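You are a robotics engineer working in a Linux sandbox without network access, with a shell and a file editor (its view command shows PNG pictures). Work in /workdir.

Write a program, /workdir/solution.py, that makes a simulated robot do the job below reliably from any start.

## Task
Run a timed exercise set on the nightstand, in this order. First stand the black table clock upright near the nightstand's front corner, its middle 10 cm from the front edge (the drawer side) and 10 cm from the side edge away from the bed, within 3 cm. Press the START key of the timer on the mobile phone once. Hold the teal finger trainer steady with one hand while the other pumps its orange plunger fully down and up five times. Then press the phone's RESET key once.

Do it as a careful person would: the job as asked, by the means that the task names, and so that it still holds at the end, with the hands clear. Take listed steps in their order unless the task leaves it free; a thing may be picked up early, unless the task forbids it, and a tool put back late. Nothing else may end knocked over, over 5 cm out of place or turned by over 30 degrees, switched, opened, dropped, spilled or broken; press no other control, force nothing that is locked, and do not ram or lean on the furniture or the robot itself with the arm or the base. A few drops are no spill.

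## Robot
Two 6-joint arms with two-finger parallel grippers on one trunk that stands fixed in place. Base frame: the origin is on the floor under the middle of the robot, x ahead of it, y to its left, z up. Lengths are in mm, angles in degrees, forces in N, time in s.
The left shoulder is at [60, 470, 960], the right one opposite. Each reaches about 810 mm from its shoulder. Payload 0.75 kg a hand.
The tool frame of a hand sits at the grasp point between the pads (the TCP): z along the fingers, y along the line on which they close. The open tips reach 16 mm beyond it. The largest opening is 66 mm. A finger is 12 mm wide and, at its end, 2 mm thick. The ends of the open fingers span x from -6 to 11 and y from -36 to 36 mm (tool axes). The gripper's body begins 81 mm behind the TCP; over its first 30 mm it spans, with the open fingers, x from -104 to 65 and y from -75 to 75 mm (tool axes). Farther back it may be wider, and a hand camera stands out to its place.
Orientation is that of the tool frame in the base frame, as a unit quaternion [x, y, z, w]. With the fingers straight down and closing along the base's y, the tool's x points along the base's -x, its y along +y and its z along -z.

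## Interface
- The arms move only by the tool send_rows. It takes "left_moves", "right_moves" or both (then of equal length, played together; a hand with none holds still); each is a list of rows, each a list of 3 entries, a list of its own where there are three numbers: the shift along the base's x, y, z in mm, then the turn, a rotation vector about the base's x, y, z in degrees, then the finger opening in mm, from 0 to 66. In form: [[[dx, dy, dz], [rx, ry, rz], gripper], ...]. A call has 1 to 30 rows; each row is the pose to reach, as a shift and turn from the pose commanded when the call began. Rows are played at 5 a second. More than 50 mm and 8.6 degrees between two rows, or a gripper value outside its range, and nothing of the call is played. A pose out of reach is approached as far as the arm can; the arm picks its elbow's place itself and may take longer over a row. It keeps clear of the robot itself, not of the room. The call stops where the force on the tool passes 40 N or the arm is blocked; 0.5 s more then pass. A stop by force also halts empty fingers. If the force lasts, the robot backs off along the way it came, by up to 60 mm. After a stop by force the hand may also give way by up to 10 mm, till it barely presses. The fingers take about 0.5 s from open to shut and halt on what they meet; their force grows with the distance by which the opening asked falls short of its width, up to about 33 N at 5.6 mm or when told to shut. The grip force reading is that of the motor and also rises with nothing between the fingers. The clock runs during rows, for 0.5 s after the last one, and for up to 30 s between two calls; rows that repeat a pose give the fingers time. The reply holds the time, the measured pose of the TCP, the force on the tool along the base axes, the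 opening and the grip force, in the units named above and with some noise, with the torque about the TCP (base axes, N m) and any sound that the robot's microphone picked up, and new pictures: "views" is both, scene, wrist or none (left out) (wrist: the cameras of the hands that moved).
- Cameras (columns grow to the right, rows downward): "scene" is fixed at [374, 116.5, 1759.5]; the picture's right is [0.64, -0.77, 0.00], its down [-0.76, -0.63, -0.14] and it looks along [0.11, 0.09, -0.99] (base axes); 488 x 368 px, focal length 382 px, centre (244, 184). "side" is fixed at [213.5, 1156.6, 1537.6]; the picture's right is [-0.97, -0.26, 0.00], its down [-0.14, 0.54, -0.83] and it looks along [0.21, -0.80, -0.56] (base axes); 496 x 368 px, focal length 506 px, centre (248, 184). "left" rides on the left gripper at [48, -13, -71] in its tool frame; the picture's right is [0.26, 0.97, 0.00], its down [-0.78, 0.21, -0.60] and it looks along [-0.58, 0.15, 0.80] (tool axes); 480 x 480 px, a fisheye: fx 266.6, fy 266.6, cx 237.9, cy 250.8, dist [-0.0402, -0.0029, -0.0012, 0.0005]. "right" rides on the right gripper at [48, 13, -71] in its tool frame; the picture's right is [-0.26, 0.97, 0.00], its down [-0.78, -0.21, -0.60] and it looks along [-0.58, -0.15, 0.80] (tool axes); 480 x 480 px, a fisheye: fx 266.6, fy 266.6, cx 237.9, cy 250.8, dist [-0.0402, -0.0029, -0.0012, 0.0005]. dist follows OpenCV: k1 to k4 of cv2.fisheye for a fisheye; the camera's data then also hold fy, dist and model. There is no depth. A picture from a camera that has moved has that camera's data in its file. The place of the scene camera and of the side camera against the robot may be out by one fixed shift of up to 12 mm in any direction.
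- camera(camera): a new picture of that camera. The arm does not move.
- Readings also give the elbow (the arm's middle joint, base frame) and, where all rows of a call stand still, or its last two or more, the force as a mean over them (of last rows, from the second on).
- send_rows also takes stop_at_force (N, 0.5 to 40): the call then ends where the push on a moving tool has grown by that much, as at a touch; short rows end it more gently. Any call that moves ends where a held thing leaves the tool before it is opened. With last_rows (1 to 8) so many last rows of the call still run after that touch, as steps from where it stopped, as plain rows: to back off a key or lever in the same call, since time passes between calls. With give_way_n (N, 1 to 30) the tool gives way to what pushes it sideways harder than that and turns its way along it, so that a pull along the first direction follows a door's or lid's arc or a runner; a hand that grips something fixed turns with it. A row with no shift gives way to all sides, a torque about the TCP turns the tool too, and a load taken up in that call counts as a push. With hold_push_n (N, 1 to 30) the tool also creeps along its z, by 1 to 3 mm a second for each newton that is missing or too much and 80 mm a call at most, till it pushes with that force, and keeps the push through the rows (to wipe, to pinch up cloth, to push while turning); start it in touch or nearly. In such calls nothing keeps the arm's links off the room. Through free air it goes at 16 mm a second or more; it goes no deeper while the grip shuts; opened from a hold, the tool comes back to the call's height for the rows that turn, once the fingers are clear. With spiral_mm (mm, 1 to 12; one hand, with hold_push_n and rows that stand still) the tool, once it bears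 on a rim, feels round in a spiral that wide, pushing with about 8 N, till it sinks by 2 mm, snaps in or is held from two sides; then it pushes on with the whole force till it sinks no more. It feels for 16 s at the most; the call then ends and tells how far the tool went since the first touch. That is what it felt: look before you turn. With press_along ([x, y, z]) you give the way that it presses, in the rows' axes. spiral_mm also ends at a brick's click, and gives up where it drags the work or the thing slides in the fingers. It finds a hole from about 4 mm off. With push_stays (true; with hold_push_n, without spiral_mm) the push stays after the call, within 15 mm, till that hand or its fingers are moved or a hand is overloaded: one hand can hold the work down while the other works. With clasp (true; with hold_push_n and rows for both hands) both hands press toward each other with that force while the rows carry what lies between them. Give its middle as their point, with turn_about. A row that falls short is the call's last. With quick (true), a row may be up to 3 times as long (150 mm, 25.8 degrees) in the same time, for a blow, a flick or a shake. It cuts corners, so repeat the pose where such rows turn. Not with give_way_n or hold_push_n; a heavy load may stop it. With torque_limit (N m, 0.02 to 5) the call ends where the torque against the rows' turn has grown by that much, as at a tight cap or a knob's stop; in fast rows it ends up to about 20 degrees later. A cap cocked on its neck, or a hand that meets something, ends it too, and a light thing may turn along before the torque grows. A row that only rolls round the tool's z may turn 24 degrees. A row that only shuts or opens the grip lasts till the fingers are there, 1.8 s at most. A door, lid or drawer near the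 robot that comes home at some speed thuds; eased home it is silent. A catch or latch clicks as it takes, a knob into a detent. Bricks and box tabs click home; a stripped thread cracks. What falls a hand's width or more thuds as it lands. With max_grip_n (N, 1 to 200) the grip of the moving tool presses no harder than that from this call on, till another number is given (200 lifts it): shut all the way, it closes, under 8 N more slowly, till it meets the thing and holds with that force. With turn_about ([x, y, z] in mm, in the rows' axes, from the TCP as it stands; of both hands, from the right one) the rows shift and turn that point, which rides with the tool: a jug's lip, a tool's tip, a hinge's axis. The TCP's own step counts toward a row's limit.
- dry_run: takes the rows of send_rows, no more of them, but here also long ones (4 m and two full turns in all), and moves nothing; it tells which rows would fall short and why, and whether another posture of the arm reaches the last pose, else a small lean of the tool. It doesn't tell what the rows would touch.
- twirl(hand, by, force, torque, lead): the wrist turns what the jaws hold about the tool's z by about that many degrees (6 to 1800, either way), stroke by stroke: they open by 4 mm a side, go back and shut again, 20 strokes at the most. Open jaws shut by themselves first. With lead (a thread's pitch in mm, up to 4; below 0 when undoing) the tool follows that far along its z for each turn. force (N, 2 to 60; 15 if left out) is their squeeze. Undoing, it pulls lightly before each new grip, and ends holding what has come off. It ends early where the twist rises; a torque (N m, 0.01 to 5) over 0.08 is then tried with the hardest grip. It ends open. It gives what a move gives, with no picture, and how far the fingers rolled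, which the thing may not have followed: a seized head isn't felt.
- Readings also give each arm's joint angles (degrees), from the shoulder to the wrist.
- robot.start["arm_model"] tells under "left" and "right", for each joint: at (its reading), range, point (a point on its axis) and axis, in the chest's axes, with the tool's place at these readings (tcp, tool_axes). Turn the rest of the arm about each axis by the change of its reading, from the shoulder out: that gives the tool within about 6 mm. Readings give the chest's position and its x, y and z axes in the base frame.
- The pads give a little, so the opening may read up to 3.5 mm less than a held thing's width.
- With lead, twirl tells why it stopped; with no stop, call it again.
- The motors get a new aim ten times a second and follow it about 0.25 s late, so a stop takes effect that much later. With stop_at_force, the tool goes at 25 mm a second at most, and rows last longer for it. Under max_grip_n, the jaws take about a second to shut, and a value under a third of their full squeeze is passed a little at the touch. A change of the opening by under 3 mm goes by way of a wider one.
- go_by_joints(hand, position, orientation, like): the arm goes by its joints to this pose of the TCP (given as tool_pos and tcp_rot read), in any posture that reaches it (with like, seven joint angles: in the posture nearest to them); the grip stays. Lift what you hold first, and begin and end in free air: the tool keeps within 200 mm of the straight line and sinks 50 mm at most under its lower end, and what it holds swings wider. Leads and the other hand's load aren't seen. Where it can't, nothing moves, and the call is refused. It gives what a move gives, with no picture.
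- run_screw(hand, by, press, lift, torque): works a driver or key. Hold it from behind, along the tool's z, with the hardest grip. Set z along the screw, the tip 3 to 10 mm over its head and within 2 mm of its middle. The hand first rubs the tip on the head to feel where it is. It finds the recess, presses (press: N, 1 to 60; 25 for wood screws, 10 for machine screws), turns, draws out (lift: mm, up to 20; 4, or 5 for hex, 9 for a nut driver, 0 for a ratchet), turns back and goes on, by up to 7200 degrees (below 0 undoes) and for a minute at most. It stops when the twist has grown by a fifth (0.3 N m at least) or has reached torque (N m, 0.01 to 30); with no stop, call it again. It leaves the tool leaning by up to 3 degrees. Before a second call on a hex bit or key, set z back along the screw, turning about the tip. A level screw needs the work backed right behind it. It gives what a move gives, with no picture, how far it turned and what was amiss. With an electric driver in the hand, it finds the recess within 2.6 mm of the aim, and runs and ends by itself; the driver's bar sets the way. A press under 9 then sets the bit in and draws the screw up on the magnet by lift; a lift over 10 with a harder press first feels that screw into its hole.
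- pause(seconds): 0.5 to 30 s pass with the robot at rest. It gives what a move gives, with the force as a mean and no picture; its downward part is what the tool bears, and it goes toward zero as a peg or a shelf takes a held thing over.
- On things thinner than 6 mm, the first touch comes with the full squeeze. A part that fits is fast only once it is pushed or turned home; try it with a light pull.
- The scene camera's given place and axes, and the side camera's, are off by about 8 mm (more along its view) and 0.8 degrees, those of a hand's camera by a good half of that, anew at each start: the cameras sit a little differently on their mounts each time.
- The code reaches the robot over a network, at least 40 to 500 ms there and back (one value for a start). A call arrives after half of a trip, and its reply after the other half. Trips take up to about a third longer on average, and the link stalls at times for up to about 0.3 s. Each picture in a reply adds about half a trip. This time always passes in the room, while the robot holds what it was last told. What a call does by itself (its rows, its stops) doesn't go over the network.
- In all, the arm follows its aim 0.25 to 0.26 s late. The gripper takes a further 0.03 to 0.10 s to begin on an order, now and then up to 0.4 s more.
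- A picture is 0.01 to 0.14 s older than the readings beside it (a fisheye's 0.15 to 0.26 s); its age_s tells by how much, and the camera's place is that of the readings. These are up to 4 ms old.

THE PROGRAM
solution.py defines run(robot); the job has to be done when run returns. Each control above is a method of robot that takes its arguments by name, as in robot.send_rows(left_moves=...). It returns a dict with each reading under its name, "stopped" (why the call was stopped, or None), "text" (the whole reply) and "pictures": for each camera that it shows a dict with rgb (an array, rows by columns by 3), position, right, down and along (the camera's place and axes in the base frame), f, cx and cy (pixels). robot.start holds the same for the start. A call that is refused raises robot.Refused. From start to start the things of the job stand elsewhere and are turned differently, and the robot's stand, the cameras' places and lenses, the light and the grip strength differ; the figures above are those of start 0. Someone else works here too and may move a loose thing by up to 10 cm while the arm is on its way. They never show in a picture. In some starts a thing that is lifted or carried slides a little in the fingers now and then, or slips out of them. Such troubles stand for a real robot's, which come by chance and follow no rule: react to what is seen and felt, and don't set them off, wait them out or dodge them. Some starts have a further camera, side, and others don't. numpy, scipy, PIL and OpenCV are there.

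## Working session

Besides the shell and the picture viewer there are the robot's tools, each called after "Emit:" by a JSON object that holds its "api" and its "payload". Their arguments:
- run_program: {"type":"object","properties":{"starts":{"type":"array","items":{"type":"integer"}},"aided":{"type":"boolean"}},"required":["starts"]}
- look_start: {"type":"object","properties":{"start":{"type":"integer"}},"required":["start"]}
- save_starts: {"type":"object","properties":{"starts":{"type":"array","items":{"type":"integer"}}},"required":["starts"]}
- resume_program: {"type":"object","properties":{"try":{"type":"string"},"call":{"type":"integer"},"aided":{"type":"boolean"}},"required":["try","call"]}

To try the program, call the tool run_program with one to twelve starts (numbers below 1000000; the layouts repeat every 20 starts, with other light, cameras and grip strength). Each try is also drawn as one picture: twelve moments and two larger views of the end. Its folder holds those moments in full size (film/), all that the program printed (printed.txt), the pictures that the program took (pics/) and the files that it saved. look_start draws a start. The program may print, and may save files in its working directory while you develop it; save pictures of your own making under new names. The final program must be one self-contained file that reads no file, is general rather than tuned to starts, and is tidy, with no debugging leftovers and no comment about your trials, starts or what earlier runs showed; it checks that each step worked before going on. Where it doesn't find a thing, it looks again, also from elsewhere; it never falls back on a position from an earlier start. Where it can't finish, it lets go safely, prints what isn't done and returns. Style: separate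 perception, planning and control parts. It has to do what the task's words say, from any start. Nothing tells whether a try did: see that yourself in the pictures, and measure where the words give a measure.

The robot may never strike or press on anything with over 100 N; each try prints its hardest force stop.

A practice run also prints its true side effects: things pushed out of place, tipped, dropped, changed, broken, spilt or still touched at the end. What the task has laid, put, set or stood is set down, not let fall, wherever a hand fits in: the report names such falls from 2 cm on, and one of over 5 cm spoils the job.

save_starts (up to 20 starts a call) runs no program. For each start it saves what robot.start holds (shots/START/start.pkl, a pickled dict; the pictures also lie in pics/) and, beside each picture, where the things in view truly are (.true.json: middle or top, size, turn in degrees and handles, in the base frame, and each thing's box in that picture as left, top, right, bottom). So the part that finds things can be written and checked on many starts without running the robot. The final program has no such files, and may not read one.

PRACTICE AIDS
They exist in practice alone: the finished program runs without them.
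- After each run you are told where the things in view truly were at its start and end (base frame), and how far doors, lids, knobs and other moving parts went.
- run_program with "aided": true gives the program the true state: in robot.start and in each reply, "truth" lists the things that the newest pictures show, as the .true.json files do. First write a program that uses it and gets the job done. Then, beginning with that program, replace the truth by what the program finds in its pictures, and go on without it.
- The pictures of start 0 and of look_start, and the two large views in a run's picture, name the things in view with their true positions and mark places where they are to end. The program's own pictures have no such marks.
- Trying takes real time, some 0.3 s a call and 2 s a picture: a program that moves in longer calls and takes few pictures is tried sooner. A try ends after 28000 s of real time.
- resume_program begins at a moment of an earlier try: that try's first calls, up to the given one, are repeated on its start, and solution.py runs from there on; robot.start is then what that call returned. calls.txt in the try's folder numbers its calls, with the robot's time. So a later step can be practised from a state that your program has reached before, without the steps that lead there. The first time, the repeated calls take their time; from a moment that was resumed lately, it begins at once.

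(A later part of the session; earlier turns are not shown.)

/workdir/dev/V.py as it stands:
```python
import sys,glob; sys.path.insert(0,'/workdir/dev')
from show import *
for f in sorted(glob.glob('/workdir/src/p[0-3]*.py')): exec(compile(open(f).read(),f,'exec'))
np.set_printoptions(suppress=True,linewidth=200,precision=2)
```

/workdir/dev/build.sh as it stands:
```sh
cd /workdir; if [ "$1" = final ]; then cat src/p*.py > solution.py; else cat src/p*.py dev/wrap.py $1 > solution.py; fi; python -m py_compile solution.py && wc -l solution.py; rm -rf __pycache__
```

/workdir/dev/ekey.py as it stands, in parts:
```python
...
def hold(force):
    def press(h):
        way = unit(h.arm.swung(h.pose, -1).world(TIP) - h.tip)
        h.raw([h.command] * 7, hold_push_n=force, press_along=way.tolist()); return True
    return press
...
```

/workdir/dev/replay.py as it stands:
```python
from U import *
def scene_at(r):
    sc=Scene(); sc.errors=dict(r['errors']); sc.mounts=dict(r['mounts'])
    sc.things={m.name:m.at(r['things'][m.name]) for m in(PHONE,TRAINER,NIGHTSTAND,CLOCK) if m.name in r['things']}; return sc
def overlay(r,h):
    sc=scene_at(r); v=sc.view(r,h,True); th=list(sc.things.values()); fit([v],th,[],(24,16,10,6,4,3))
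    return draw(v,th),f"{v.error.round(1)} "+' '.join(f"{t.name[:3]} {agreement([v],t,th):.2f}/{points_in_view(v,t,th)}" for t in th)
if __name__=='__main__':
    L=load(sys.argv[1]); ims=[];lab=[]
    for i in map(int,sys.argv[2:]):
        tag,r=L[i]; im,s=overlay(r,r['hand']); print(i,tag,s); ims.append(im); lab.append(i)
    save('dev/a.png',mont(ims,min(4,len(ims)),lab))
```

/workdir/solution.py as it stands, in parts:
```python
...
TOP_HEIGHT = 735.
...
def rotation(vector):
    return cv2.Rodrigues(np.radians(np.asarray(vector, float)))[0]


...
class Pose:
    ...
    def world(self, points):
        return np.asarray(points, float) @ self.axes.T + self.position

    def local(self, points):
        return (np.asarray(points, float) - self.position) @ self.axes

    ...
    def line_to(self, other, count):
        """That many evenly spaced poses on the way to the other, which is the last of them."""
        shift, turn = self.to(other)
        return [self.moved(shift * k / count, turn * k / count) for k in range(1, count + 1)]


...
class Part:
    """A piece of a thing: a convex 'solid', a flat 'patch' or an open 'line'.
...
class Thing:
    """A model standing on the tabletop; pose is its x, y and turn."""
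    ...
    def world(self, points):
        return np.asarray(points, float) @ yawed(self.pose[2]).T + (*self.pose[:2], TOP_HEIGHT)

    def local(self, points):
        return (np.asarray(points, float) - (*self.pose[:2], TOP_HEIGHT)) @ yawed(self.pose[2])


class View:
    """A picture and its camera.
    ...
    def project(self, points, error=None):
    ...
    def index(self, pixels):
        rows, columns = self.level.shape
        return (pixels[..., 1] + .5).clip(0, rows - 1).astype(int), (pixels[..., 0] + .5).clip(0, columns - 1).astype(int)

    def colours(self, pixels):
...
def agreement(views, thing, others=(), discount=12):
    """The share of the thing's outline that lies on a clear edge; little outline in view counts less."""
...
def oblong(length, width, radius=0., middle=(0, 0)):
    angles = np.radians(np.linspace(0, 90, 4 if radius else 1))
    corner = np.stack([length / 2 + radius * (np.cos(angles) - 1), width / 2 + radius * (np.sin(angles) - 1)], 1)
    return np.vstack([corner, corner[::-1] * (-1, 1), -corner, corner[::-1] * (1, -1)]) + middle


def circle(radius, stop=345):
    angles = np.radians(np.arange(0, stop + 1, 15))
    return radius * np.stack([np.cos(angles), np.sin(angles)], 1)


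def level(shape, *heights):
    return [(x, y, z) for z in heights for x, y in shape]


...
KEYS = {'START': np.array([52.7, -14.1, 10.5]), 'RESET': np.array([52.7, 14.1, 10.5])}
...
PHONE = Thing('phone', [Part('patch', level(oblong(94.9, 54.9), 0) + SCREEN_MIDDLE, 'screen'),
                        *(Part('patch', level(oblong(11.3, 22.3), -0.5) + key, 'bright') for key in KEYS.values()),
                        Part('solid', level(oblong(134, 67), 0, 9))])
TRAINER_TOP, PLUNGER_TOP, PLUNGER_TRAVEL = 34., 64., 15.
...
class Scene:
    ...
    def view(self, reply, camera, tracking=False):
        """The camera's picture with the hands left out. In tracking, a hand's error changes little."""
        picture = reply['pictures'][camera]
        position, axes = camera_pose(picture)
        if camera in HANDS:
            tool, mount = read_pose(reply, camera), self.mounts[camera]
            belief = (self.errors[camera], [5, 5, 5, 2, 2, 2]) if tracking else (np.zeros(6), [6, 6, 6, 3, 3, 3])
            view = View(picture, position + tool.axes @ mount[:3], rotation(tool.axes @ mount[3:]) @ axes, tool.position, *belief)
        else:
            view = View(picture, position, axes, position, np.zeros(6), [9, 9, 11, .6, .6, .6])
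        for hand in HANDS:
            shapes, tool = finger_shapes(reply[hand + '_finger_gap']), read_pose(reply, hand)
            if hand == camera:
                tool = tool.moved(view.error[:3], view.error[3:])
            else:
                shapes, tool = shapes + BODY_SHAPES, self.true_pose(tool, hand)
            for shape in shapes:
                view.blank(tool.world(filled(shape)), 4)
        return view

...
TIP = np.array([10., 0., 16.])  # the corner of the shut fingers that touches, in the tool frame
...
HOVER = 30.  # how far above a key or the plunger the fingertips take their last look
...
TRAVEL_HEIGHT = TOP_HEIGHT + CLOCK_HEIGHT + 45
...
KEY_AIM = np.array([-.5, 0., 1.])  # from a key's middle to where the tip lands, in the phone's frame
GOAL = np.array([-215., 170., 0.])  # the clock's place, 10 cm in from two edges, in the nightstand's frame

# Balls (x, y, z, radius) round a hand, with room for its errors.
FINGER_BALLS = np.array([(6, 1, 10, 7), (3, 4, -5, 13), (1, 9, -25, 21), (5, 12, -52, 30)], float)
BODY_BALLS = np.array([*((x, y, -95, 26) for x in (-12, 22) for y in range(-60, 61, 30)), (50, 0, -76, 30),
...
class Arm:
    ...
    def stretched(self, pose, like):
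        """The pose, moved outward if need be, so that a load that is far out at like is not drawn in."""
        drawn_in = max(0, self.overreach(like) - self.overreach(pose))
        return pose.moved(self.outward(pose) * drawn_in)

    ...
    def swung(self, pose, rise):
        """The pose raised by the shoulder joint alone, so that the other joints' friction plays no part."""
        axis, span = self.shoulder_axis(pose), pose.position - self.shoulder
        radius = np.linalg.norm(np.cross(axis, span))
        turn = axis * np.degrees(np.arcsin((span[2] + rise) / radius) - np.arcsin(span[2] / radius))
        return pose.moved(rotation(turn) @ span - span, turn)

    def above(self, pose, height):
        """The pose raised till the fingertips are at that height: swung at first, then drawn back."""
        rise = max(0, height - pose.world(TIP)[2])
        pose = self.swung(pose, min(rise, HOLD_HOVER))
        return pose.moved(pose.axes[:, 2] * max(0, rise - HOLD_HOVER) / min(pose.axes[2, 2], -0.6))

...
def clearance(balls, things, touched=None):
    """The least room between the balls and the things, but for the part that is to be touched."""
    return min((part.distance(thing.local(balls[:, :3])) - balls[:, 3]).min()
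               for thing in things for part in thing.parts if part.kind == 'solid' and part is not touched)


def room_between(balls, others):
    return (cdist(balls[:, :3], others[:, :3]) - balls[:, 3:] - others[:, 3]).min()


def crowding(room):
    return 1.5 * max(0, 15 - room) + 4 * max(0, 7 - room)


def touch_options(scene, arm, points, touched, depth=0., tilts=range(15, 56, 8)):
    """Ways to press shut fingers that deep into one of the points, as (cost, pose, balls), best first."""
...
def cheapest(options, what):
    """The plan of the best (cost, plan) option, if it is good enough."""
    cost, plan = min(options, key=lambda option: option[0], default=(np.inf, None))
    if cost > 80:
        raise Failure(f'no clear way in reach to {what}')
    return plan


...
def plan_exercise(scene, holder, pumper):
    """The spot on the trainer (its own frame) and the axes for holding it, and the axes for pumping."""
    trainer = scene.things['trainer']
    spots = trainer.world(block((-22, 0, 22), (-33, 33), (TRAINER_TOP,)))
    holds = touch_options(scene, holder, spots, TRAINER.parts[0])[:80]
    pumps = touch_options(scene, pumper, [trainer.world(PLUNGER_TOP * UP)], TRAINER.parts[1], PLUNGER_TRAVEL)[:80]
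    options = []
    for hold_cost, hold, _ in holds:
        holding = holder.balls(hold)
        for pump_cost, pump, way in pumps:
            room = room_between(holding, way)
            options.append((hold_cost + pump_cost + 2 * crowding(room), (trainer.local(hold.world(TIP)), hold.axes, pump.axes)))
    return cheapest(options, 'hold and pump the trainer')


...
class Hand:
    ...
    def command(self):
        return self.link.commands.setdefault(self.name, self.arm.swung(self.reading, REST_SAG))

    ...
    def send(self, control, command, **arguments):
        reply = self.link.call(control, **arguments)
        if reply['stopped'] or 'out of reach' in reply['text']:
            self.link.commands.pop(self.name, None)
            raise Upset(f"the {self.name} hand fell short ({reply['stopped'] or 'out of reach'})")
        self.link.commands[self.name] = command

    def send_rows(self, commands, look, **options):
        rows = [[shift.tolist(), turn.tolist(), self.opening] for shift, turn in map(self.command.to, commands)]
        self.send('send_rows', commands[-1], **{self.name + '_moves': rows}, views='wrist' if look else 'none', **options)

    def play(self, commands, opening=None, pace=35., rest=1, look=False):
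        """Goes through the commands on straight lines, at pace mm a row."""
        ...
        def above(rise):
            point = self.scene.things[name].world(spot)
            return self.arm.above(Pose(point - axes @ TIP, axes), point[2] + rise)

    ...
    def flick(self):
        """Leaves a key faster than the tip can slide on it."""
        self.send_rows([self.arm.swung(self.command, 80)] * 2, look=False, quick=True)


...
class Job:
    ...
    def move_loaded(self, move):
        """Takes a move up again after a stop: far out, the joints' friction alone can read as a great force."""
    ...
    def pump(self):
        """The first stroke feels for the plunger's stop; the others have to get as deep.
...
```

```bash
cd /workdir; awk '{ if (length($0)>120) print FILENAME":"FNR": "$0 }' src/*.py; cat dev/screen.py dev/U.py; python - <<'E'
import re,ast,collections
s=''.join(open(f'/workdir/src/{f}').read() for f in sorted(__import__('os').listdir('/workdir/src')) if f.endswith('.py'))
t=ast.parse(s); names=set()
for n in ast.walk(t):
    if isinstance(n,(ast.FunctionDef,ast.ClassDef)): names.add(n.name)
    if isinstance(n,ast.Name) and isinstance(n.ctx,ast.Store): names.add(n.id)
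    if isinstance(n,ast.Attribute) and isinstance(n.ctx,ast.Store): names.add(n.attr)
    if isinstance(n,ast.arg): names.add(n.arg)
print('used once:',[n for n in names if len(re.findall(r'\b'+n+r'\b',s))<2])
E
```

```text
src/p1_vision.py:115:         return (pixels[..., 1] + .5).clip(0, rows - 1).astype(int), (pixels[..., 0] + .5).clip(0, columns - 1).astype(int)
src/p1_vision.py:232:                 moved = {6 * v + k: view.project(thing.world(points), view.error + 0.01 * np.eye(6)[k]) for k in range(6)}
src/p1_vision.py:247:             change = np.linalg.solve(rows.T * weights @ rows + np.diag(stiffness), rows.T * weights @ offsets + stiffness * pull)
src/p1_vision.py:277:         results.append((np.average([agreement([view], thing, things) for thing in things], weights=weights), view.error))
src/p2_scene.py:48: TRAINER = Thing('trainer', [Part('solid', level(oblong(73.6, 93.3, 7), 7.5, 28.5) + level(oblong(62.5, 82.2, 1.5), 34), 'teal'),
src/p2_scene.py:106:         scores = agreement([view], fingers), agreement([shut_view], shut_fingers), min(agreement([view], end, (), 0.1) for end in ends)
src/p2_scene.py:196:             view = View(picture, position + tool.axes @ mount[:3], rotation(tool.axes @ mount[3:]) @ axes, tool.position, *belief)
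src/p3_plan.py:118:             way = [arm.swung(pose, -depth), *(arm.above(pose, height) for height in np.linspace(point[2] + HOVER, TRAVEL_HEIGHT, 4))]
src/p3_plan.py:137:     options = touch_options(scene, arm, [scene.things['phone'].world(KEYS[key])], PHONE.parts[-1], tilts=range(26, 45, 3))
src/p3_plan.py:153:             options.append((hold_cost + pump_cost + 2 * crowding(room), (trainer.local(hold.world(TIP)), hold.axes, pump.axes)))
src/p3_plan.py:180:         room = min(clearance(balls, others), clearance(body, [clock]) + 8, (body[:, 2] - body[:, 3]).min() - TOP_HEIGHT + 3)
src/p3_plan.py:183:         for offset, aside in itertools.product([(0, 0), *circle(8)[::3]], range(-30, 31, 10) if grasp_cost < 80 else ()):
src/p4_control.py:8: RESTING_PULL, REACH_STIFFNESS = 4., 7.  # the inward force read at rest, and its growth for each mm that the reach trails
src/p4_control.py:88:         self.send('send_rows', commands[-1], **{self.name + '_moves': rows}, views='wrist' if look else 'none', **options)
src/p5_job.py:115:         self.move_loaded(lambda: hand.play([hand.arm.stretched(pose, hand.reading) for pose in hand.command.line_to(over, 4)], pace=25))
from replay import *
def screen(r,h='left',res=.45):
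    sc=scene_at(r); v=sc.view(r,h,True); th=list(sc.things.values()); fit([v],th,[],(24,16,10,6,4,3)); fit([v],th,[sc.things['phone']],(6,4,3))
    x,y=np.meshgrid(np.arange(-70,70,res),np.arange(36,-36,-res)); P=sc.things['phone'].world(np.stack([x,y,0*x+9.5],-1))
    return v.colours(v.project(P)).clip(0,255).astype(np.uint8)
if __name__=='__main__':
    import re
    L=load(sys.argv[1]); pat=sys.argv[2] if len(sys.argv)>2 else ''; ims=[];lab=[]
    for i,(tag,r) in enumerate(L):
        if 'left' in r.get('pictures',{}) and 'phone' in r.get('things',{}) and re.search(pat,tag) and 'time' in r:
            ims.append(screen(r)); lab.append(f"{i} t={r['time']}")
    save('dev/a.png',mont(ims,4,lab))
from V import *
MOUNTS=pickle.load(open('dev/mounts.pkl','rb'))
def mkview(p,r,c,mount=np.zeros(6)):
    pos,A=camera_pose(p)
    if c in('scene','side'): v=View(p,pos,A,pos,np.zeros(6),[9,9,11,.6,.6,.6])
    else:
        t=read_pose(r,c); R=t.axes
        v=View(p,pos+R@mount[:3],R@rotation(mount[3:])@R.T@A,t.position,np.zeros(6),[6,6,6,3,3,3])
        for s in finger_shapes(r[c+'_finger_gap']): v.blank(t.world(filled(s)),4)
    v.name=c
    return v
def truth_of(run):
    T={}
    for tag,r in load(run):
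        for t in r.get('truth',[]): T[t['name']]=t
    return T
def true_poses(T):
    f=lambda k:np.array((*T[k]['centre'][:2],T[k]['yaw']))
    top=np.array(T['nightstand top']['top'][:2])+np.array([.7071,-.7071])*158.9+np.array([.7071,.7071])*15.7
    return dict(nightstand=np.array((*top,45)),phone=f('mobile phone'),trainer=f('finger press trainer'),clock=f('table clock'))
def draw(v,things,k=1):
    im=cv2.resize(gam(v.image.clip(0,255)),None,fx=k,fy=k); im[cv2.resize(v.usable,None,fx=k,fy=k)==0]//=2
    for t in things:
        m=matched_outline(v,t,things,3)
        if m is None: continue
        for p,o,c in zip(m[1],m[3],m[4]): cv2.circle(im,(int((p[0]+.5)*k),int((p[1]+.5)*k)),1,(0,255,0) if c*np.exp(-(o/1.8)**2)>.4 else (255,0,0),-1 if k>1 else 0)
    return im
used once: []
```

```bash
cd /workdir; cp -r src dev/src_050; python - <<'E'
import sys; sys.path.insert(0,'dev'); from ed import *
sub(P1, '''        rows, columns = self.level.shape
        return (pixels[..., 1] + .5).clip(0, rows - 1).astype(int), (pixels[..., 0] + .5).clip(0, columns - 1).astype(int)
''', '''        nearest = (pixels[..., ::-1] + .5).clip(0, np.subtract(self.level.shape, 1)).astype(int)
        return nearest[..., 0], nearest[..., 1]
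''')
sub(P1, '''                moved = {6 * v + k: view.project(thing.world(points), view.error + 0.01 * np.eye(6)[k]) for k in range(6)}
''', '''                placed = thing.world(points)
                moved = {6 * v + k: view.project(placed, view.error + 0.01 * np.eye(6)[k]) for k in range(6)}
''')
sub(P1, '''            change = np.linalg.solve(rows.T * weights @ rows + np.diag(stiffness), rows.T * weights @ offsets + stiffness * pull)
''', '''            weighted = rows.T * weights
            change = np.linalg.solve(weighted @ rows + np.diag(stiffness), weighted @ offsets + stiffness * pull)
''')
sub(P1, '''        results.append((np.average([agreement([view], thing, things) for thing in things], weights=weights), view.error))
        if results[-1][0] > 0.5:
''', '''        score = np.average([agreement([view], thing, things) for thing in things], weights=weights)
        results.append((score, view.error))
        if score > 0.5:
''')
sub(P2, '''TRAINER = Thing('trainer', [Part('solid', level(oblong(73.6, 93.3, 7), 7.5, 28.5) + level(oblong(62.5, 82.2, 1.5), 34), 'teal'),
''', '''TRAINER_BODY = level(oblong(73.6, 93.3, 7), 7.5, 28.5) + level(oblong(62.5, 82.2, 1.5), TRAINER_TOP)
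TRAINER = Thing('trainer', [Part('solid', TRAINER_BODY, 'teal'),
''')
sub(P2, '''        scores = agreement([view], fingers), agreement([shut_view], shut_fingers), min(agreement([view], end, (), 0.1) for end in ends)
        results.append((view.error, np.cbrt(np.prod(scores))))
''', '''        worst_end = min(agreement([view], end, discount=0.1) for end in ends)
        score = np.cbrt(agreement([view], fingers) * agreement([shut_view], shut_fingers) * worst_end)
        results.append((view.error, score))
''')
sub(P2, '''            belief = (self.errors[camera], [5, 5, 5, 2, 2, 2]) if tracking else (np.zeros(6), [6, 6, 6, 3, 3, 3])
            view = View(picture, position + tool.axes @ mount[:3], rotation(tool.axes @ mount[3:]) @ axes, tool.position, *belief)
''', '''            position, axes = position + tool.axes @ mount[:3], rotation(tool.axes @ mount[3:]) @ axes
            belief = (self.errors[camera], [5, 5, 5, 2, 2, 2]) if tracking else (np.zeros(6), [6, 6, 6, 3, 3, 3])
            view = View(picture, position, axes, tool.position, *belief)
''')
sub(P3, '''            way = [arm.swung(pose, -depth), *(arm.above(pose, height) for height in np.linspace(point[2] + HOVER, TRAVEL_HEIGHT, 4))]
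''', '''            heights = np.linspace(point[2] + HOVER, TRAVEL_HEIGHT, 4)
            way = [arm.swung(pose, -depth), *(arm.above(pose, height) for height in heights)]
''')
sub(P3, '''    options = touch_options(scene, arm, [scene.things['phone'].world(KEYS[key])], PHONE.parts[-1], tilts=range(26, 45, 3))
''', '''    point = scene.things['phone'].world(KEYS[key])
    options = touch_options(scene, arm, [point], PHONE.parts[-1], tilts=range(26, 45, 3))
''')
sub(P3, '''            room = room_between(holding, way)
            options.append((hold_cost + pump_cost + 2 * crowding(room), (trainer.local(hold.world(TIP)), hold.axes, pump.axes)))
''', '''            cost = hold_cost + pump_cost + 2 * crowding(room_between(holding, way))
            options.append((cost, (trainer.local(hold.world(TIP)), hold.axes, pump.axes)))
''')
sub(P3, '''        room = min(clearance(balls, others), clearance(body, [clock]) + 8, (body[:, 2] - body[:, 3]).min() - TOP_HEIGHT + 3)
''', '''        over_top = (body[:, 2] - body[:, 3]).min() - TOP_HEIGHT
        room = min(clearance(balls, others), clearance(body, [clock]) + 8, over_top + 3)
''')
sub(P3, '''        for offset, aside in itertools.product([(0, 0), *circle(8)[::3]], range(-30, 31, 10) if grasp_cost < 80 else ()):
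''', '''        if grasp_cost > MAX_COST:
            continue
        for offset, aside in itertools.product([(0, 0), *circle(8)[::3]], range(-30, 31, 10)):
''')
sub(P3, '''    if cost > 80:''', '''    if cost > MAX_COST:''')
sub(P3, '''in the nightstand's frame

''', '''in the nightstand's frame
MAX_COST = 80.  # a plan that costs more is too strained or too tight

''')
sub(P4, '''RESTING_PULL, REACH_STIFFNESS = 4., 7.  # the inward force read at rest, and its growth for each mm that the reach trails
''', '''RESTING_PULL = 4.  # the inward force that is read at rest
REACH_STIFFNESS = 7.  # its growth for each mm that the reach trails its command
''')
sub(P4, '''    def send_rows(self, commands, look, **options):
        rows = [[shift.tolist(), turn.tolist(), self.opening] for shift, turn in map(self.command.to, commands)]
        self.send('send_rows', commands[-1], **{self.name + '_moves': rows}, views='wrist' if look else 'none', **options)
''', '''    def send_rows(self, commands, look=False, quick=False):
        rows = [[shift.tolist(), turn.tolist(), self.opening] for shift, turn in map(self.command.to, commands)]
        views = 'wrist' if look else 'none'
        self.send('send_rows', commands[-1], **{self.name + '_moves': rows}, views=views, quick=quick)
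''')
sub(P4, "* 2, look=False, quick=True)", "* 2, quick=True)")
sub(P5, '''        self.move_loaded(lambda: hand.play([hand.arm.stretched(pose, hand.reading) for pose in hand.command.line_to(over, 4)], pace=25))
''', '''
        def cross():
            hand.play([hand.arm.stretched(pose, hand.reading) for pose in hand.command.line_to(over, 4)], pace=25)

        self.move_loaded(cross)
''')
E
awk '{ if (length($0)>120) print FILENAME":"FNR": "$0 }' src/*.py; sh dev/build.sh final; grep -n "truth\|pickle\|open(" solution.py; cat dev/V.py | head -20; python dev/tflick.py 049_start13[01]
```

```text
1334 solution.py
import sys,glob; sys.path.insert(0,'/workdir/dev')
from show import *
for f in sorted(glob.glob('/workdir/src/p[0-3]*.py')): exec(compile(open(f).read(),f,'exec'))
np.set_printoptions(suppress=True,linewidth=200,precision=2)
049_start130 False usable 1.0 red 209.0 209.0 248.0 tip 55.0
[301.92  53.73]
049_start130 True usable 1.0 red 40.0 42.0 236.0 tip 57.0
049_start131 False usable 1.0 red 208.0 208.0 240.0 tip 57.0
049_start131 None usable 0.92 red 35.0 36.0 202.0 tip 60.0
[234.19   8.63]
```

Emit:
{"api": "run_program", "payload": {"starts": [200,201,202,203,204,205,206,207,208,209]}}

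```text
start 200: the program ran to its end; ended at 209 s after 104 calls; force stops 0; side effects: none; picture: runs/051_start200/film.png
truly, at the start (base frame, mm): table clock middle [538.0, -73.0, 802.0], turned -149.0 degrees; nightstand top top [559.0, 262.0, 735.0], turned -135.0 degrees; phone start key middle [600.0, 101.0, 745.0], slid to -0.0 (shut 0.0, open 1.0); finger press trainer middle [503.0, 47.0, 752.0], turned -123.0 degrees; trainer plunger middle [503.0, 47.0, 788.0], slid to -0.0 (shut 0.0, open 15.0); phone reset key middle [620.0, 121.0, 745.0], slid to -0.0 (shut 0.0, open 1.0); mobile phone middle [573.0, 148.0, 740.0], turned -45.0 degrees
truly, at the end (base frame, mm): table clock middle [401.0, 133.0, 802.0], turned -139.0 degrees; nightstand top top [559.0, 262.0, 735.0], turned -135.0 degrees; phone start key middle [600.0, 102.0, 745.0], slid to -0.0 (shut 0.0, open 1.0); finger press trainer middle [503.0, 48.0, 752.0], turned -123.0 degrees; trainer plunger middle [503.0, 48.0, 788.0], slid to -0.0 (shut 0.0, open 15.0); phone reset key middle [620.0, 121.0, 745.0], slid to -0.0 (shut 0.0, open 1.0)
truly, parts that move: phone start key slides from 0 (shut) to 1 (open) mm: -0 at the start, -0 to 1 on the way, -0 at the end; trainer plunger slides from 0 (shut) to 15 (open) mm: -0 at the start, -0 to 15 on the way, -0 at the end; phone reset key slides from 0 (shut) to 1 (open) mm: -0 at the start, -0 to 1 on the way, -0 at the end; bedside lamp switch slides from 0 (shut) to 4 (open) mm: -0 at the start, -0 to -0 on the way, -0 at the end; top nightstand drawer slides from 0 (shut) to 330 (open) mm: 0 at the start, 0 to 0 on the way, 0 at the end

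start 201: the program ran to its end; ended at 206 s after 114 calls; force stops 0; side effects: none; picture: runs/051_start201/film.png
truly, at the start (base frame, mm): table clock middle [551.0, 15.0, 802.0], turned -149.0 degrees; nightstand top top [523.0, 297.0, 735.0], turned -135.0 degrees; phone start key middle [565.0, 137.0, 745.0], slid to -0.0 (shut 0.0, open 1.0); finger press trainer middle [433.0, 47.0, 752.0], turned -131.0 degrees; trainer plunger middle [433.0, 47.0, 788.0], slid to -0.0 (shut 0.0, open 15.0); phone reset key middle [584.0, 157.0, 745.0], slid to -0.0 (shut 0.0, open 1.0); mobile phone middle [537.0, 184.0, 740.0], turned -45.0 degrees; bedside lamp switch middle [673.0, 232.0, 782.0], slid to -0.0 (shut 0.0, open 4.0); bedside lamp middle [764.0, 212.0, 1132.0], turned -135.0 degrees
truly, at the end (base frame, mm): table clock middle [366.0, 165.0, 802.0], turned -135.0 degrees; nightstand top top [523.0, 297.0, 735.0], turned -135.0 degrees; phone start key middle [564.0, 137.0, 745.0], slid to -0.0 (shut 0.0, open 1.0); finger press trainer middle [433.0, 47.0, 752.0], turned -131.0 degrees; trainer plunger middle [433.0, 47.0, 788.0], slid to -0.0 (shut 0.0, open 15.0); phone reset key middle [584.0, 157.0, 745.0], slid to -0.0 (shut 0.0, open 1.0); mobile phone middle [537.0, 184.0, 740.0], turned -45.0 degrees
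truly, parts that move: phone start key slides from 0 (shut) to 1 (open) mm: -0 at the start, -0 to 1 on the way, -0 at the end; trainer plunger slides from 0 (shut) to 15 (open) mm: -0 at the start, -0 to 15 on the way, -0 at the end; phone reset key slides from 0 (shut) to 1 (open) mm: -0 at the start, -0 to 1 on the way, -0 at the end; bedside lamp switch slides from 0 (shut) to 4 (open) mm: -0 at the start, -0 to -0 on the way, -0 at the end; top nightstand drawer slides from 0 (shut) to 330 (open) mm: 0 at the start, 0 to 0 on the way, 0 at the end

start 202: the program ran to its end; ended at 246 s after 122 calls; force stops 0; side effects: none; picture: runs/051_start202/film.png
truly, at the start (base frame, mm): table clock middle [525.0, -50.0, 802.0], turned -149.0 degrees; nightstand top top [523.0, 297.0, 735.0], turned -135.0 degrees; phone start key middle [565.0, 137.0, 745.0], slid to -0.0 (shut 0.0, open 1.0); finger press trainer middle [444.0, 65.0, 752.0], turned 128.0 degrees; trainer plunger middle [444.0, 65.0, 788.0], slid to -0.0 (shut 0.0, open 15.0); phone reset key middle [584.0, 157.0, 745.0], slid to -0.0 (shut 0.0, open 1.0); mobile phone middle [537.0, 184.0, 740.0], turned -45.0 degrees; bedside lamp switch middle [673.0, 232.0, 782.0], slid to -0.0 (shut 0.0, open 4.0); bedside lamp middle [764.0, 212.0, 1132.0], turned -135.0 degrees; top nightstand drawer middle [586.0, 253.0, 600.0], slid to 0.0 (shut 0.0, open 330.0)
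truly, at the end (base frame, mm): table clock middle [367.0, 165.0, 802.0], turned -135.0 degrees; nightstand top top [523.0, 297.0, 735.0], turned -135.0 degrees; phone start key middle [565.0, 137.0, 745.0], slid to -0.0 (shut 0.0, open 1.0); finger press trainer middle [444.0, 66.0, 752.0], turned 128.0 degrees; trainer plunger middle [444.0, 66.0, 788.0], slid to -0.0 (shut 0.0, open 15.0); phone reset key middle [584.0, 157.0, 745.0], slid to -0.0 (shut 0.0, open 1.0); mobile phone middle [537.0, 184.0, 740.0], turned -45.0 degrees
truly, parts that move: phone start key slides from 0 (shut) to 1 (open) mm: -0 at the start, -0 to 1 on the way, -0 at the end; trainer plunger slides from 0 (shut) to 15 (open) mm: -0 at the start, -0 to 15 on the way, -0 at the end; phone reset key slides from 0 (shut) to 1 (open) mm: -0 at the start, -0 to 1 on the way, -0 at the end; bedside lamp switch slides from 0 (shut) to 4 (open) mm: -0 at the start, -0 to -0 on the way, -0 at the end; top nightstand drawer slides from 0 (shut) to 330 (open) mm: 0 at the start, 0 to 0 on the way, 0 at the end

start 203: the program ran to its end; ended at 201 s after 106 calls; force stops 0; side effects: none; picture: runs/051_start203/film.png
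truly, at the start (base frame, mm): table clock middle [560.0, -72.0, 802.0], turned -149.0 degrees; nightstand top top [523.0, 226.0, 735.0], turned -135.0 degrees; phone start key middle [565.0, 66.0, 745.0], slid to -0.0 (shut 0.0, open 1.0); finger press trainer middle [463.0, 1.0, 752.0], turned 120.0 degrees; trainer plunger middle [463.0, 1.0, 788.0], slid to -0.0 (shut 0.0, open 15.0); phone reset key middle [584.0, 86.0, 745.0], slid to -0.0 (shut 0.0, open 1.0); mobile phone middle [537.0, 113.0, 740.0], turned -45.0 degrees; bedside lamp switch middle [673.0, 161.0, 782.0], slid to -0.0 (shut 0.0, open 4.0)
truly, at the end (base frame, mm): table clock middle [367.0, 102.0, 802.0], turned -146.0 degrees; nightstand top top [523.0, 226.0, 735.0], turned -135.0 degrees; phone start key middle [564.0, 66.0, 745.0], slid to -0.0 (shut 0.0, open 1.0); finger press trainer middle [463.0, 1.0, 752.0], turned 120.0 degrees; trainer plunger middle [463.0, 1.0, 788.0], slid to -0.0 (shut 0.0, open 15.0); phone reset key middle [584.0, 86.0, 745.0], slid to -0.0 (shut 0.0, open 1.0); mobile phone middle [537.0, 113.0, 740.0], turned -45.0 degrees
truly, parts that move: phone start key slides from 0 (shut) to 1 (open) mm: -0 at the start, -0 to 1 on the way, -0 at the end; trainer plunger slides from 0 (shut) to 15 (open) mm: -0 at the start, -0 to 15 on the way, -0 at the end; phone reset key slides from 0 (shut) to 1 (open) mm: -0 at the start, -0 to 1 on the way, -0 at the end; bedside lamp switch slides from 0 (shut) to 4 (open) mm: -0 at the start, -0 to -0 on the way, -0 at the end; top nightstand drawer slides from 0 (shut) to 330 (open) mm: 0 at the start, 0 to 0 on the way, 0 at the end

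start 204: the program ran to its end; ended at 217 s after 113 calls; force stops 0; side effects: none; picture: runs/051_start204/film.png
truly, at the start (base frame, mm): table clock middle [521.0, -42.0, 802.0], turned -149.0 degrees; nightstand top top [523.0, 297.0, 735.0], turned -135.0 degrees; phone start key middle [565.0, 137.0, 745.0], slid to -0.0 (shut 0.0, open 1.0); finger press trainer middle [452.0, 47.0, 752.0], turned 119.0 degrees; trainer plunger middle [452.0, 47.0, 788.0], slid to -0.0 (shut 0.0, open 15.0); phone reset key middle [584.0, 157.0, 745.0], slid to -0.0 (shut 0.0, open 1.0); mobile phone middle [537.0, 184.0, 740.0], turned -45.0 degrees
truly, at the end (base frame, mm): table clock middle [365.0, 170.0, 802.0], turned -134.0 degrees; nightstand top top [523.0, 297.0, 735.0], turned -135.0 degrees; phone start key middle [565.0, 137.0, 745.0], slid to -0.0 (shut 0.0, open 1.0); finger press trainer middle [452.0, 48.0, 752.0], turned 119.0 degrees; trainer plunger middle [452.0, 48.0, 788.0], slid to -0.0 (shut 0.0, open 15.0); phone reset key middle [585.0, 156.0, 745.0], slid to -0.0 (shut 0.0, open 1.0)
truly, parts that move: phone start key slides from 0 (shut) to 1 (open) mm: -0 at the start, -0 to 1 on the way, -0 at the end; trainer plunger slides from 0 (shut) to 15 (open) mm: -0 at the start, -0 to 15 on the way, -0 at the end; phone reset key slides from 0 (shut) to 1 (open) mm: -0 at the start, -0 to 1 on the way, -0 at the end; bedside lamp switch slides from 0 (shut) to 4 (open) mm: -0 at the start, -0 to -0 on the way, -0 at the end; top nightstand drawer slides from 0 (shut) to 330 (open) mm: 0 at the start, 0 to 0 on the way, 0 at the end

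start 205: the program ran to its end; ended at 235 s after 129 calls; force stops 0; side effects: none; picture: runs/051_start205/film.png
truly, at the start (base frame, mm): table clock middle [605.0, -39.0, 802.0], turned -149.0 degrees; nightstand top top [594.0, 297.0, 735.0], turned -135.0 degrees; phone start key middle [635.0, 137.0, 745.0], slid to -0.0 (shut 0.0, open 1.0); finger press trainer middle [499.0, 42.0, 752.0], turned -27.0 degrees; trainer plunger middle [499.0, 42.0, 788.0], slid to -0.0 (shut 0.0, open 15.0); phone reset key middle [655.0, 157.0, 745.0], slid to -0.0 (shut 0.0, open 1.0); mobile phone middle [608.0, 184.0, 740.0], turned -45.0 degrees; bedside lamp switch middle [744.0, 232.0, 782.0], slid to -0.0 (shut 0.0, open 4.0); bedside lamp middle [834.0, 212.0, 1132.0], turned -135.0 degrees
truly, at the end (base frame, mm): table clock middle [434.0, 165.0, 802.0], turned -129.0 degrees; nightstand top top [594.0, 297.0, 735.0], turned -135.0 degrees; phone start key middle [635.0, 137.0, 745.0], slid to -0.0 (shut 0.0, open 1.0); finger press trainer middle [498.0, 42.0, 752.0], turned -27.0 degrees; trainer plunger middle [498.0, 42.0, 788.0], slid to -0.0 (shut 0.0, open 15.0); phone reset key middle [655.0, 157.0, 745.0], slid to -0.0 (shut 0.0, open 1.0)
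truly, parts that move: phone start key slides from 0 (shut) to 1 (open) mm: -0 at the start, -0 to 1 on the way, -0 at the end; trainer plunger slides from 0 (shut) to 15 (open) mm: -0 at the start, -0 to 15 on the way, -0 at the end; phone reset key slides from 0 (shut) to 1 (open) mm: -0 at the start, -0 to 1 on the way, -0 at the end; bedside lamp switch slides from 0 (shut) to 4 (open) mm: -0 at the start, -0 to -0 on the way, -0 at the end; top nightstand drawer slides from 0 (shut) to 330 (open) mm: 0 at the start, 0 to 0 on the way, 0 at the end
Setback: the clock slid by 51 mm in the fingers.

start 206: the program ran to its end; ended at 199 s after 109 calls; force stops 0; side effects: none; picture: runs/051_start206/film.png
truly, at the start (base frame, mm): table clock middle [464.0, -13.0, 802.0], turned -149.0 degrees; nightstand top top [488.0, 332.0, 735.0], turned -135.0 degrees; phone start key middle [529.0, 172.0, 745.0], slid to -0.0 (shut 0.0, open 1.0); finger press trainer middle [404.0, 93.0, 752.0], turned 148.0 degrees; trainer plunger middle [404.0, 93.0, 788.0], slid to -0.0 (shut 0.0, open 15.0); phone reset key middle [549.0, 192.0, 745.0], slid to -0.0 (shut 0.0, open 1.0); mobile phone middle [502.0, 219.0, 740.0], turned -45.0 degrees; bedside lamp switch middle [638.0, 267.0, 782.0], slid to -0.0 (shut 0.0, open 4.0); bedside lamp middle [728.0, 247.0, 1132.0], turned -135.0 degrees; top nightstand drawer middle [551.0, 288.0, 600.0], slid to 0.0 (shut 0.0, open 330.0)
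truly, at the end (base frame, mm): table clock middle [335.0, 210.0, 802.0], turned -121.0 degrees; nightstand top top [488.0, 332.0, 735.0], turned -135.0 degrees; phone start key middle [529.0, 172.0, 745.0], slid to -0.0 (shut 0.0, open 1.0); finger press trainer middle [404.0, 93.0, 752.0], turned 148.0 degrees; trainer plunger middle [404.0, 93.0, 788.0], slid to -0.0 (shut 0.0, open 15.0); phone reset key middle [549.0, 192.0, 745.0], slid to -0.0 (shut 0.0, open 1.0); mobile phone middle [502.0, 219.0, 740.0], turned -45.0 degrees
truly, parts that move: phone start key slides from 0 (shut) to 1 (open) mm: -0 at the start, -0 to 1 on the way, -0 at the end; trainer plunger slides from 0 (shut) to 15 (open) mm: -0 at the start, -0 to 15 on the way, -0 at the end; phone reset key slides from 0 (shut) to 1 (open) mm: -0 at the start, -0 to 1 on the way, -0 at the end; bedside lamp switch slides from 0 (shut) to 4 (open) mm: -0 at the start, -0 to -0 on the way, -0 at the end; top nightstand drawer slides from 0 (shut) to 330 (open) mm: 0 at the start, 0 to 0 on the way, 0 at the end

start 207: the program ran to its end; ended at 217 s after 113 calls; force stops 0; side effects: none; picture: runs/051_start207/film.png
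truly, at the start (base frame, mm): table clock middle [560.0, -1.0, 802.0], turned -149.0 degrees; nightstand top top [523.0, 297.0, 735.0], turned -135.0 degrees; phone start key middle [565.0, 137.0, 745.0], slid to -0.0 (shut 0.0, open 1.0); finger press trainer middle [456.0, 56.0, 752.0], turned -103.0 degrees; trainer plunger middle [456.0, 56.0, 788.0], slid to -0.0 (shut 0.0, open 15.0); phone reset key middle [584.0, 157.0, 745.0], slid to -0.0 (shut 0.0, open 1.0); mobile phone middle [537.0, 184.0, 740.0], turned -45.0 degrees; bedside lamp switch middle [673.0, 232.0, 782.0], slid to -0.0 (shut 0.0, open 4.0); bedside lamp middle [764.0, 212.0, 1132.0], turned -135.0 degrees
truly, at the end (base frame, mm): table clock middle [366.0, 169.0, 802.0], turned -125.0 degrees; nightstand top top [523.0, 297.0, 735.0], turned -135.0 degrees; phone start key middle [565.0, 137.0, 745.0], slid to -0.0 (shut 0.0, open 1.0); finger press trainer middle [456.0, 56.0, 752.0], turned -103.0 degrees; trainer plunger middle [456.0, 56.0, 788.0], slid to -0.0 (shut 0.0, open 15.0); phone reset key middle [584.0, 157.0, 745.0], slid to -0.0 (shut 0.0, open 1.0); mobile phone middle [537.0, 184.0, 740.0], turned -45.0 degrees
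truly, parts that move: phone start key slides from 0 (shut) to 1 (open) mm: -0 at the start, -0 to 1 on the way, -0 at the end; trainer plunger slides from 0 (shut) to 15 (open) mm: -0 at the start, -0 to 15 on the way, -0 at the end; phone reset key slides from 0 (shut) to 1 (open) mm: -0 at the start, -0 to 1 on the way, -0 at the end; bedside lamp switch slides from 0 (shut) to 4 (open) mm: -0 at the start, -0 to -0 on the way, -0 at the end; top nightstand drawer slides from 0 (shut) to 330 (open) mm: 0 at the start, 0 to 0 on the way, 0 at the end

start 208: the program ran to its end; ended at 219 s after 105 calls; force stops 0; side effects: none; picture: runs/051_start208/film.png
truly, at the start (base frame, mm): table clock middle [537.0, -34.0, 802.0], turned -149.0 degrees; nightstand top top [523.0, 297.0, 735.0], turned -135.0 degrees; phone start key middle [565.0, 137.0, 745.0], slid to -0.0 (shut 0.0, open 1.0); finger press trainer middle [460.0, 62.0, 752.0], turned -76.0 degrees; trainer plunger middle [460.0, 62.0, 788.0], slid to -0.0 (shut 0.0, open 15.0); phone reset key middle [584.0, 157.0, 745.0], slid to -0.0 (shut 0.0, open 1.0); mobile phone middle [537.0, 184.0, 740.0], turned -45.0 degrees; bedside lamp switch middle [673.0, 232.0, 782.0], slid to -0.0 (shut 0.0, open 4.0); bedside lamp middle [764.0, 212.0, 1132.0], turned -135.0 degrees; top nightstand drawer middle [586.0, 253.0, 600.0], slid to 0.0 (shut 0.0, open 330.0)
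truly, at the end (base frame, mm): table clock middle [363.0, 164.0, 802.0], turned -136.0 degrees; nightstand top top [523.0, 297.0, 735.0], turned -135.0 degrees; phone start key middle [564.0, 137.0, 745.0], slid to -0.0 (shut 0.0, open 1.0); finger press trainer middle [460.0, 62.0, 752.0], turned -76.0 degrees; trainer plunger middle [460.0, 62.0, 788.0], slid to -0.0 (shut 0.0, open 15.0); phone reset key middle [584.0, 156.0, 745.0], slid to -0.0 (shut 0.0, open 1.0); mobile phone middle [537.0, 184.0, 740.0], turned -45.0 degrees
truly, parts that move: phone start key slides from 0 (shut) to 1 (open) mm: -0 at the start, -0 to 1 on the way, -0 at the end; trainer plunger slides from 0 (shut) to 15 (open) mm: -0 at the start, -0 to 15 on the way, -0 at the end; phone reset key slides from 0 (shut) to 1 (open) mm: -0 at the start, -0 to 1 on the way, -0 at the end; bedside lamp switch slides from 0 (shut) to 4 (open) mm: -0 at the start, -0 to -0 on the way, -0 at the end; top nightstand drawer slides from 0 (shut) to 330 (open) mm: 0 at the start, 0 to 0 on the way, 0 at the end

start 209: the program ran to its end; ended at 221 s after 104 calls; force stops 0; side effects: none; picture: runs/051_start209/film.png
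truly, at the start (base frame, mm): table clock middle [543.0, -61.0, 802.0], turned -149.0 degrees; nightstand top top [559.0, 262.0, 735.0], turned -135.0 degrees; phone start key middle [600.0, 101.0, 745.0], slid to -0.0 (shut 0.0, open 1.0); finger press trainer middle [473.0, 15.0, 752.0], turned 152.0 degrees; trainer plunger middle [473.0, 15.0, 788.0], slid to -0.0 (shut 0.0, open 15.0); phone reset key middle [620.0, 121.0, 745.0], slid to -0.0 (shut 0.0, open 1.0); mobile phone middle [573.0, 148.0, 740.0], turned -45.0 degrees; bedside lamp switch middle [709.0, 197.0, 782.0], slid to -0.0 (shut 0.0, open 4.0); bedside lamp middle [799.0, 177.0, 1132.0], turned -135.0 degrees
truly, at the end (base frame, mm): table clock middle [400.0, 133.0, 802.0], turned -139.0 degrees; nightstand top top [559.0, 262.0, 735.0], turned -135.0 degrees; phone start key middle [600.0, 102.0, 745.0], slid to -0.0 (shut 0.0, open 1.0); finger press trainer middle [473.0, 15.0, 752.0], turned 152.0 degrees; trainer plunger middle [473.0, 15.0, 788.0], slid to -0.0 (shut 0.0, open 15.0); phone reset key middle [620.0, 121.0, 745.0], slid to -0.0 (shut 0.0, open 1.0)
truly, parts that move: phone start key slides from 0 (shut) to 1 (open) mm: -0 at the start, -0 to 1 on the way, -0 at the end; trainer plunger slides from 0 (shut) to 15 (open) mm: -0 at the start, -0 to 15 on the way, -0 at the end; phone reset key slides from 0 (shut) to 1 (open) mm: -0 at the start, -0 to 1 on the way, -0 at the end; bedside lamp switch slides from 0 (shut) to 4 (open) mm: -0 at the start, -0 to -0 on the way, -0 at the end; top nightstand drawer slides from 0 (shut) to 330 (open) mm: 0 at the start, 0 to 0 on the way, 0 at the end
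```

```bash
cd /workdir; cmp solution.py runs/051_start200/solution.py && echo same; ls runs/051_start200/pics | grep png | tr '\n' ' '; echo; cat runs/051_start200/calls.txt | awk '{printf "%s:%s:%s ", $1,$2,substr($4,1,5)}'; echo; cat runs/051_start200/pics/$(ls runs/051_start200/pics | grep left.json | tail -2 | head -1); echo; cat dev/mont.py; cat runs/051*/printed.txt
```

```text
same
000_left.png 000_right.png 000_scene.png 000_side.png 002_left.png 003_left.png 006_right.png 008_right.png 015_scene.png 016_right.png 017_left.png 018_side.png 021_right.png 022_right.png 026_right.png 027_right.png 044_scene.png 045_right.png 046_left.png 047_side.png 050_right.png 051_right.png 052_right.png 055_left.png 056_left.png 058_left.png 059_left.png 078_left.png 079_right.png 084_left.png 085_left.png 107_left.png 108_left.png 109_left.png 110_left.png 120_left.png 127_scene.png 128_right.png 129_left.png 130_side.png 
1:2.3:go_by 2:3.7:send_ 3:5.9:send_ 4:10.0:go_by 5:11.4:send_ 6:13.6:send_ 7:17.0:go_by 8:18.8:send_ 9:20.7:go_by 10:23.3:send_ 11:23.5:camer 12:23.9:camer 13:24.2:camer 14:24.6:camer 15:38.0:go_by 16:39.1:send_ 17:41.1:send_ 18:43.6:send_ 19:45.8:send_ 20:48.1:send_ 21:49.3:send_ 22:52.9:send_ 23:55.3:send_ 24:57.0:send_ 25:58.6:send_ 26:60.0:send_ 27:62.5:send_ 28:64.1:send_ 29:65.0:go_by 30:66.3:send_ 31:67.9:send_ 32:70.6:go_by 33:72.0:send_ 34:72.2:camer 35:72.5:camer 36:72.9:camer 37:73.2:camer 38:82.5:go_by 39:84.1:send_ 40:86.7:send_ 41:88.5:send_ 42:91.2:go_by 43:93.0:send_ 44:95.2:send_ 45:96.9:send_ 46:98.5:send_ 47:100.1:send_ 48:101.2:send_ 49:103.6:pause 50:106.1:pause 51:108.5:pause 52:110.9:pause 53:113.3:pause 54:115.8:pause 55:118.2:pause 56:120.6:pause 57:123.0:pause 58:130.0:pause 59:131.1:send_ 60:132.7:send_ 61:133.1:camer 62:135.9:send_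 63:137.8:send_ 64:139.6:go_by 65:140.7:send_ 66:142.9:send_ 67:144.9:send_ 68:146.0:send_ 69:147.2:send_ 70:148.9:send_ 71:150.7:send_ 72:152.4:send_ 73:154.2:send_ 74:155.9:send_ 75:157.7:send_ 76:159.4:send_ 77:161.1:send_ 78:162.9:send_ 79:164.4:send_ 80:166.8:send_ 81:169.3:go_by 82:170.4:send_ 83:172.3:go_by 84:173.5:send_ 85:175.6:send_ 86:177.5:send_ 87:179.0:send_ 88:180.6:send_ 89:181.8:send_ 90:184.2:pause 91:186.6:pause 92:189.1:pause 93:196.0:pause 94:197.1:send_ 95:198.7:send_ 96:201.1:send_ 97:203.4:go_by 98:205.1:send_ 99:206.1:go_by 100:207.8:send_ 101:208.0:camer 102:208.4:camer 103:208.7:camer 104:209.1:camer 
{"position": [550.6, 150.2, 822.8], "right": [0.3288, 0.9294, -0.1677], "down": [0.3076, 0.0625, 0.9494], "along": [0.8929, -0.3638, -0.2653], "f": 266.6, "cx": 237.9, "cy": 250.8, "fy": 266.6, "dist": [-0.0402, -0.0029, -0.0012, 0.0005], "model": "fisheye", "age_s": 0.25}
import cv2,numpy as np
def mont(ims,cols,labels=None,size=None):
    if size is None: size=(max(i.shape[1] for i in ims),max(i.shape[0] for i in ims))
    rows=(len(ims)+cols-1)//cols
    M=np.zeros((rows*size[1],cols*size[0],3),np.uint8)
    for k,i in enumerate(ims):
        if i.ndim==2: i=np.dstack([i]*3)
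        i=i[:size[1],:size[0]].copy()
        if labels: cv2.putText(i,str(labels[k]),(4,16),0,0.5,(0,255,0),1)
        r,c=divmod(k,cols)
        M[r*size[1]:r*size[1]+i.shape[0],c*size[0]:c*size[0]+i.shape[1]]=i
    return M
def save(p,rgb): cv2.imwrite(p,rgb[...,::-1] if rgb.ndim==3 else rgb)
Setback: the clock slid by 51 mm in the fingers.
```

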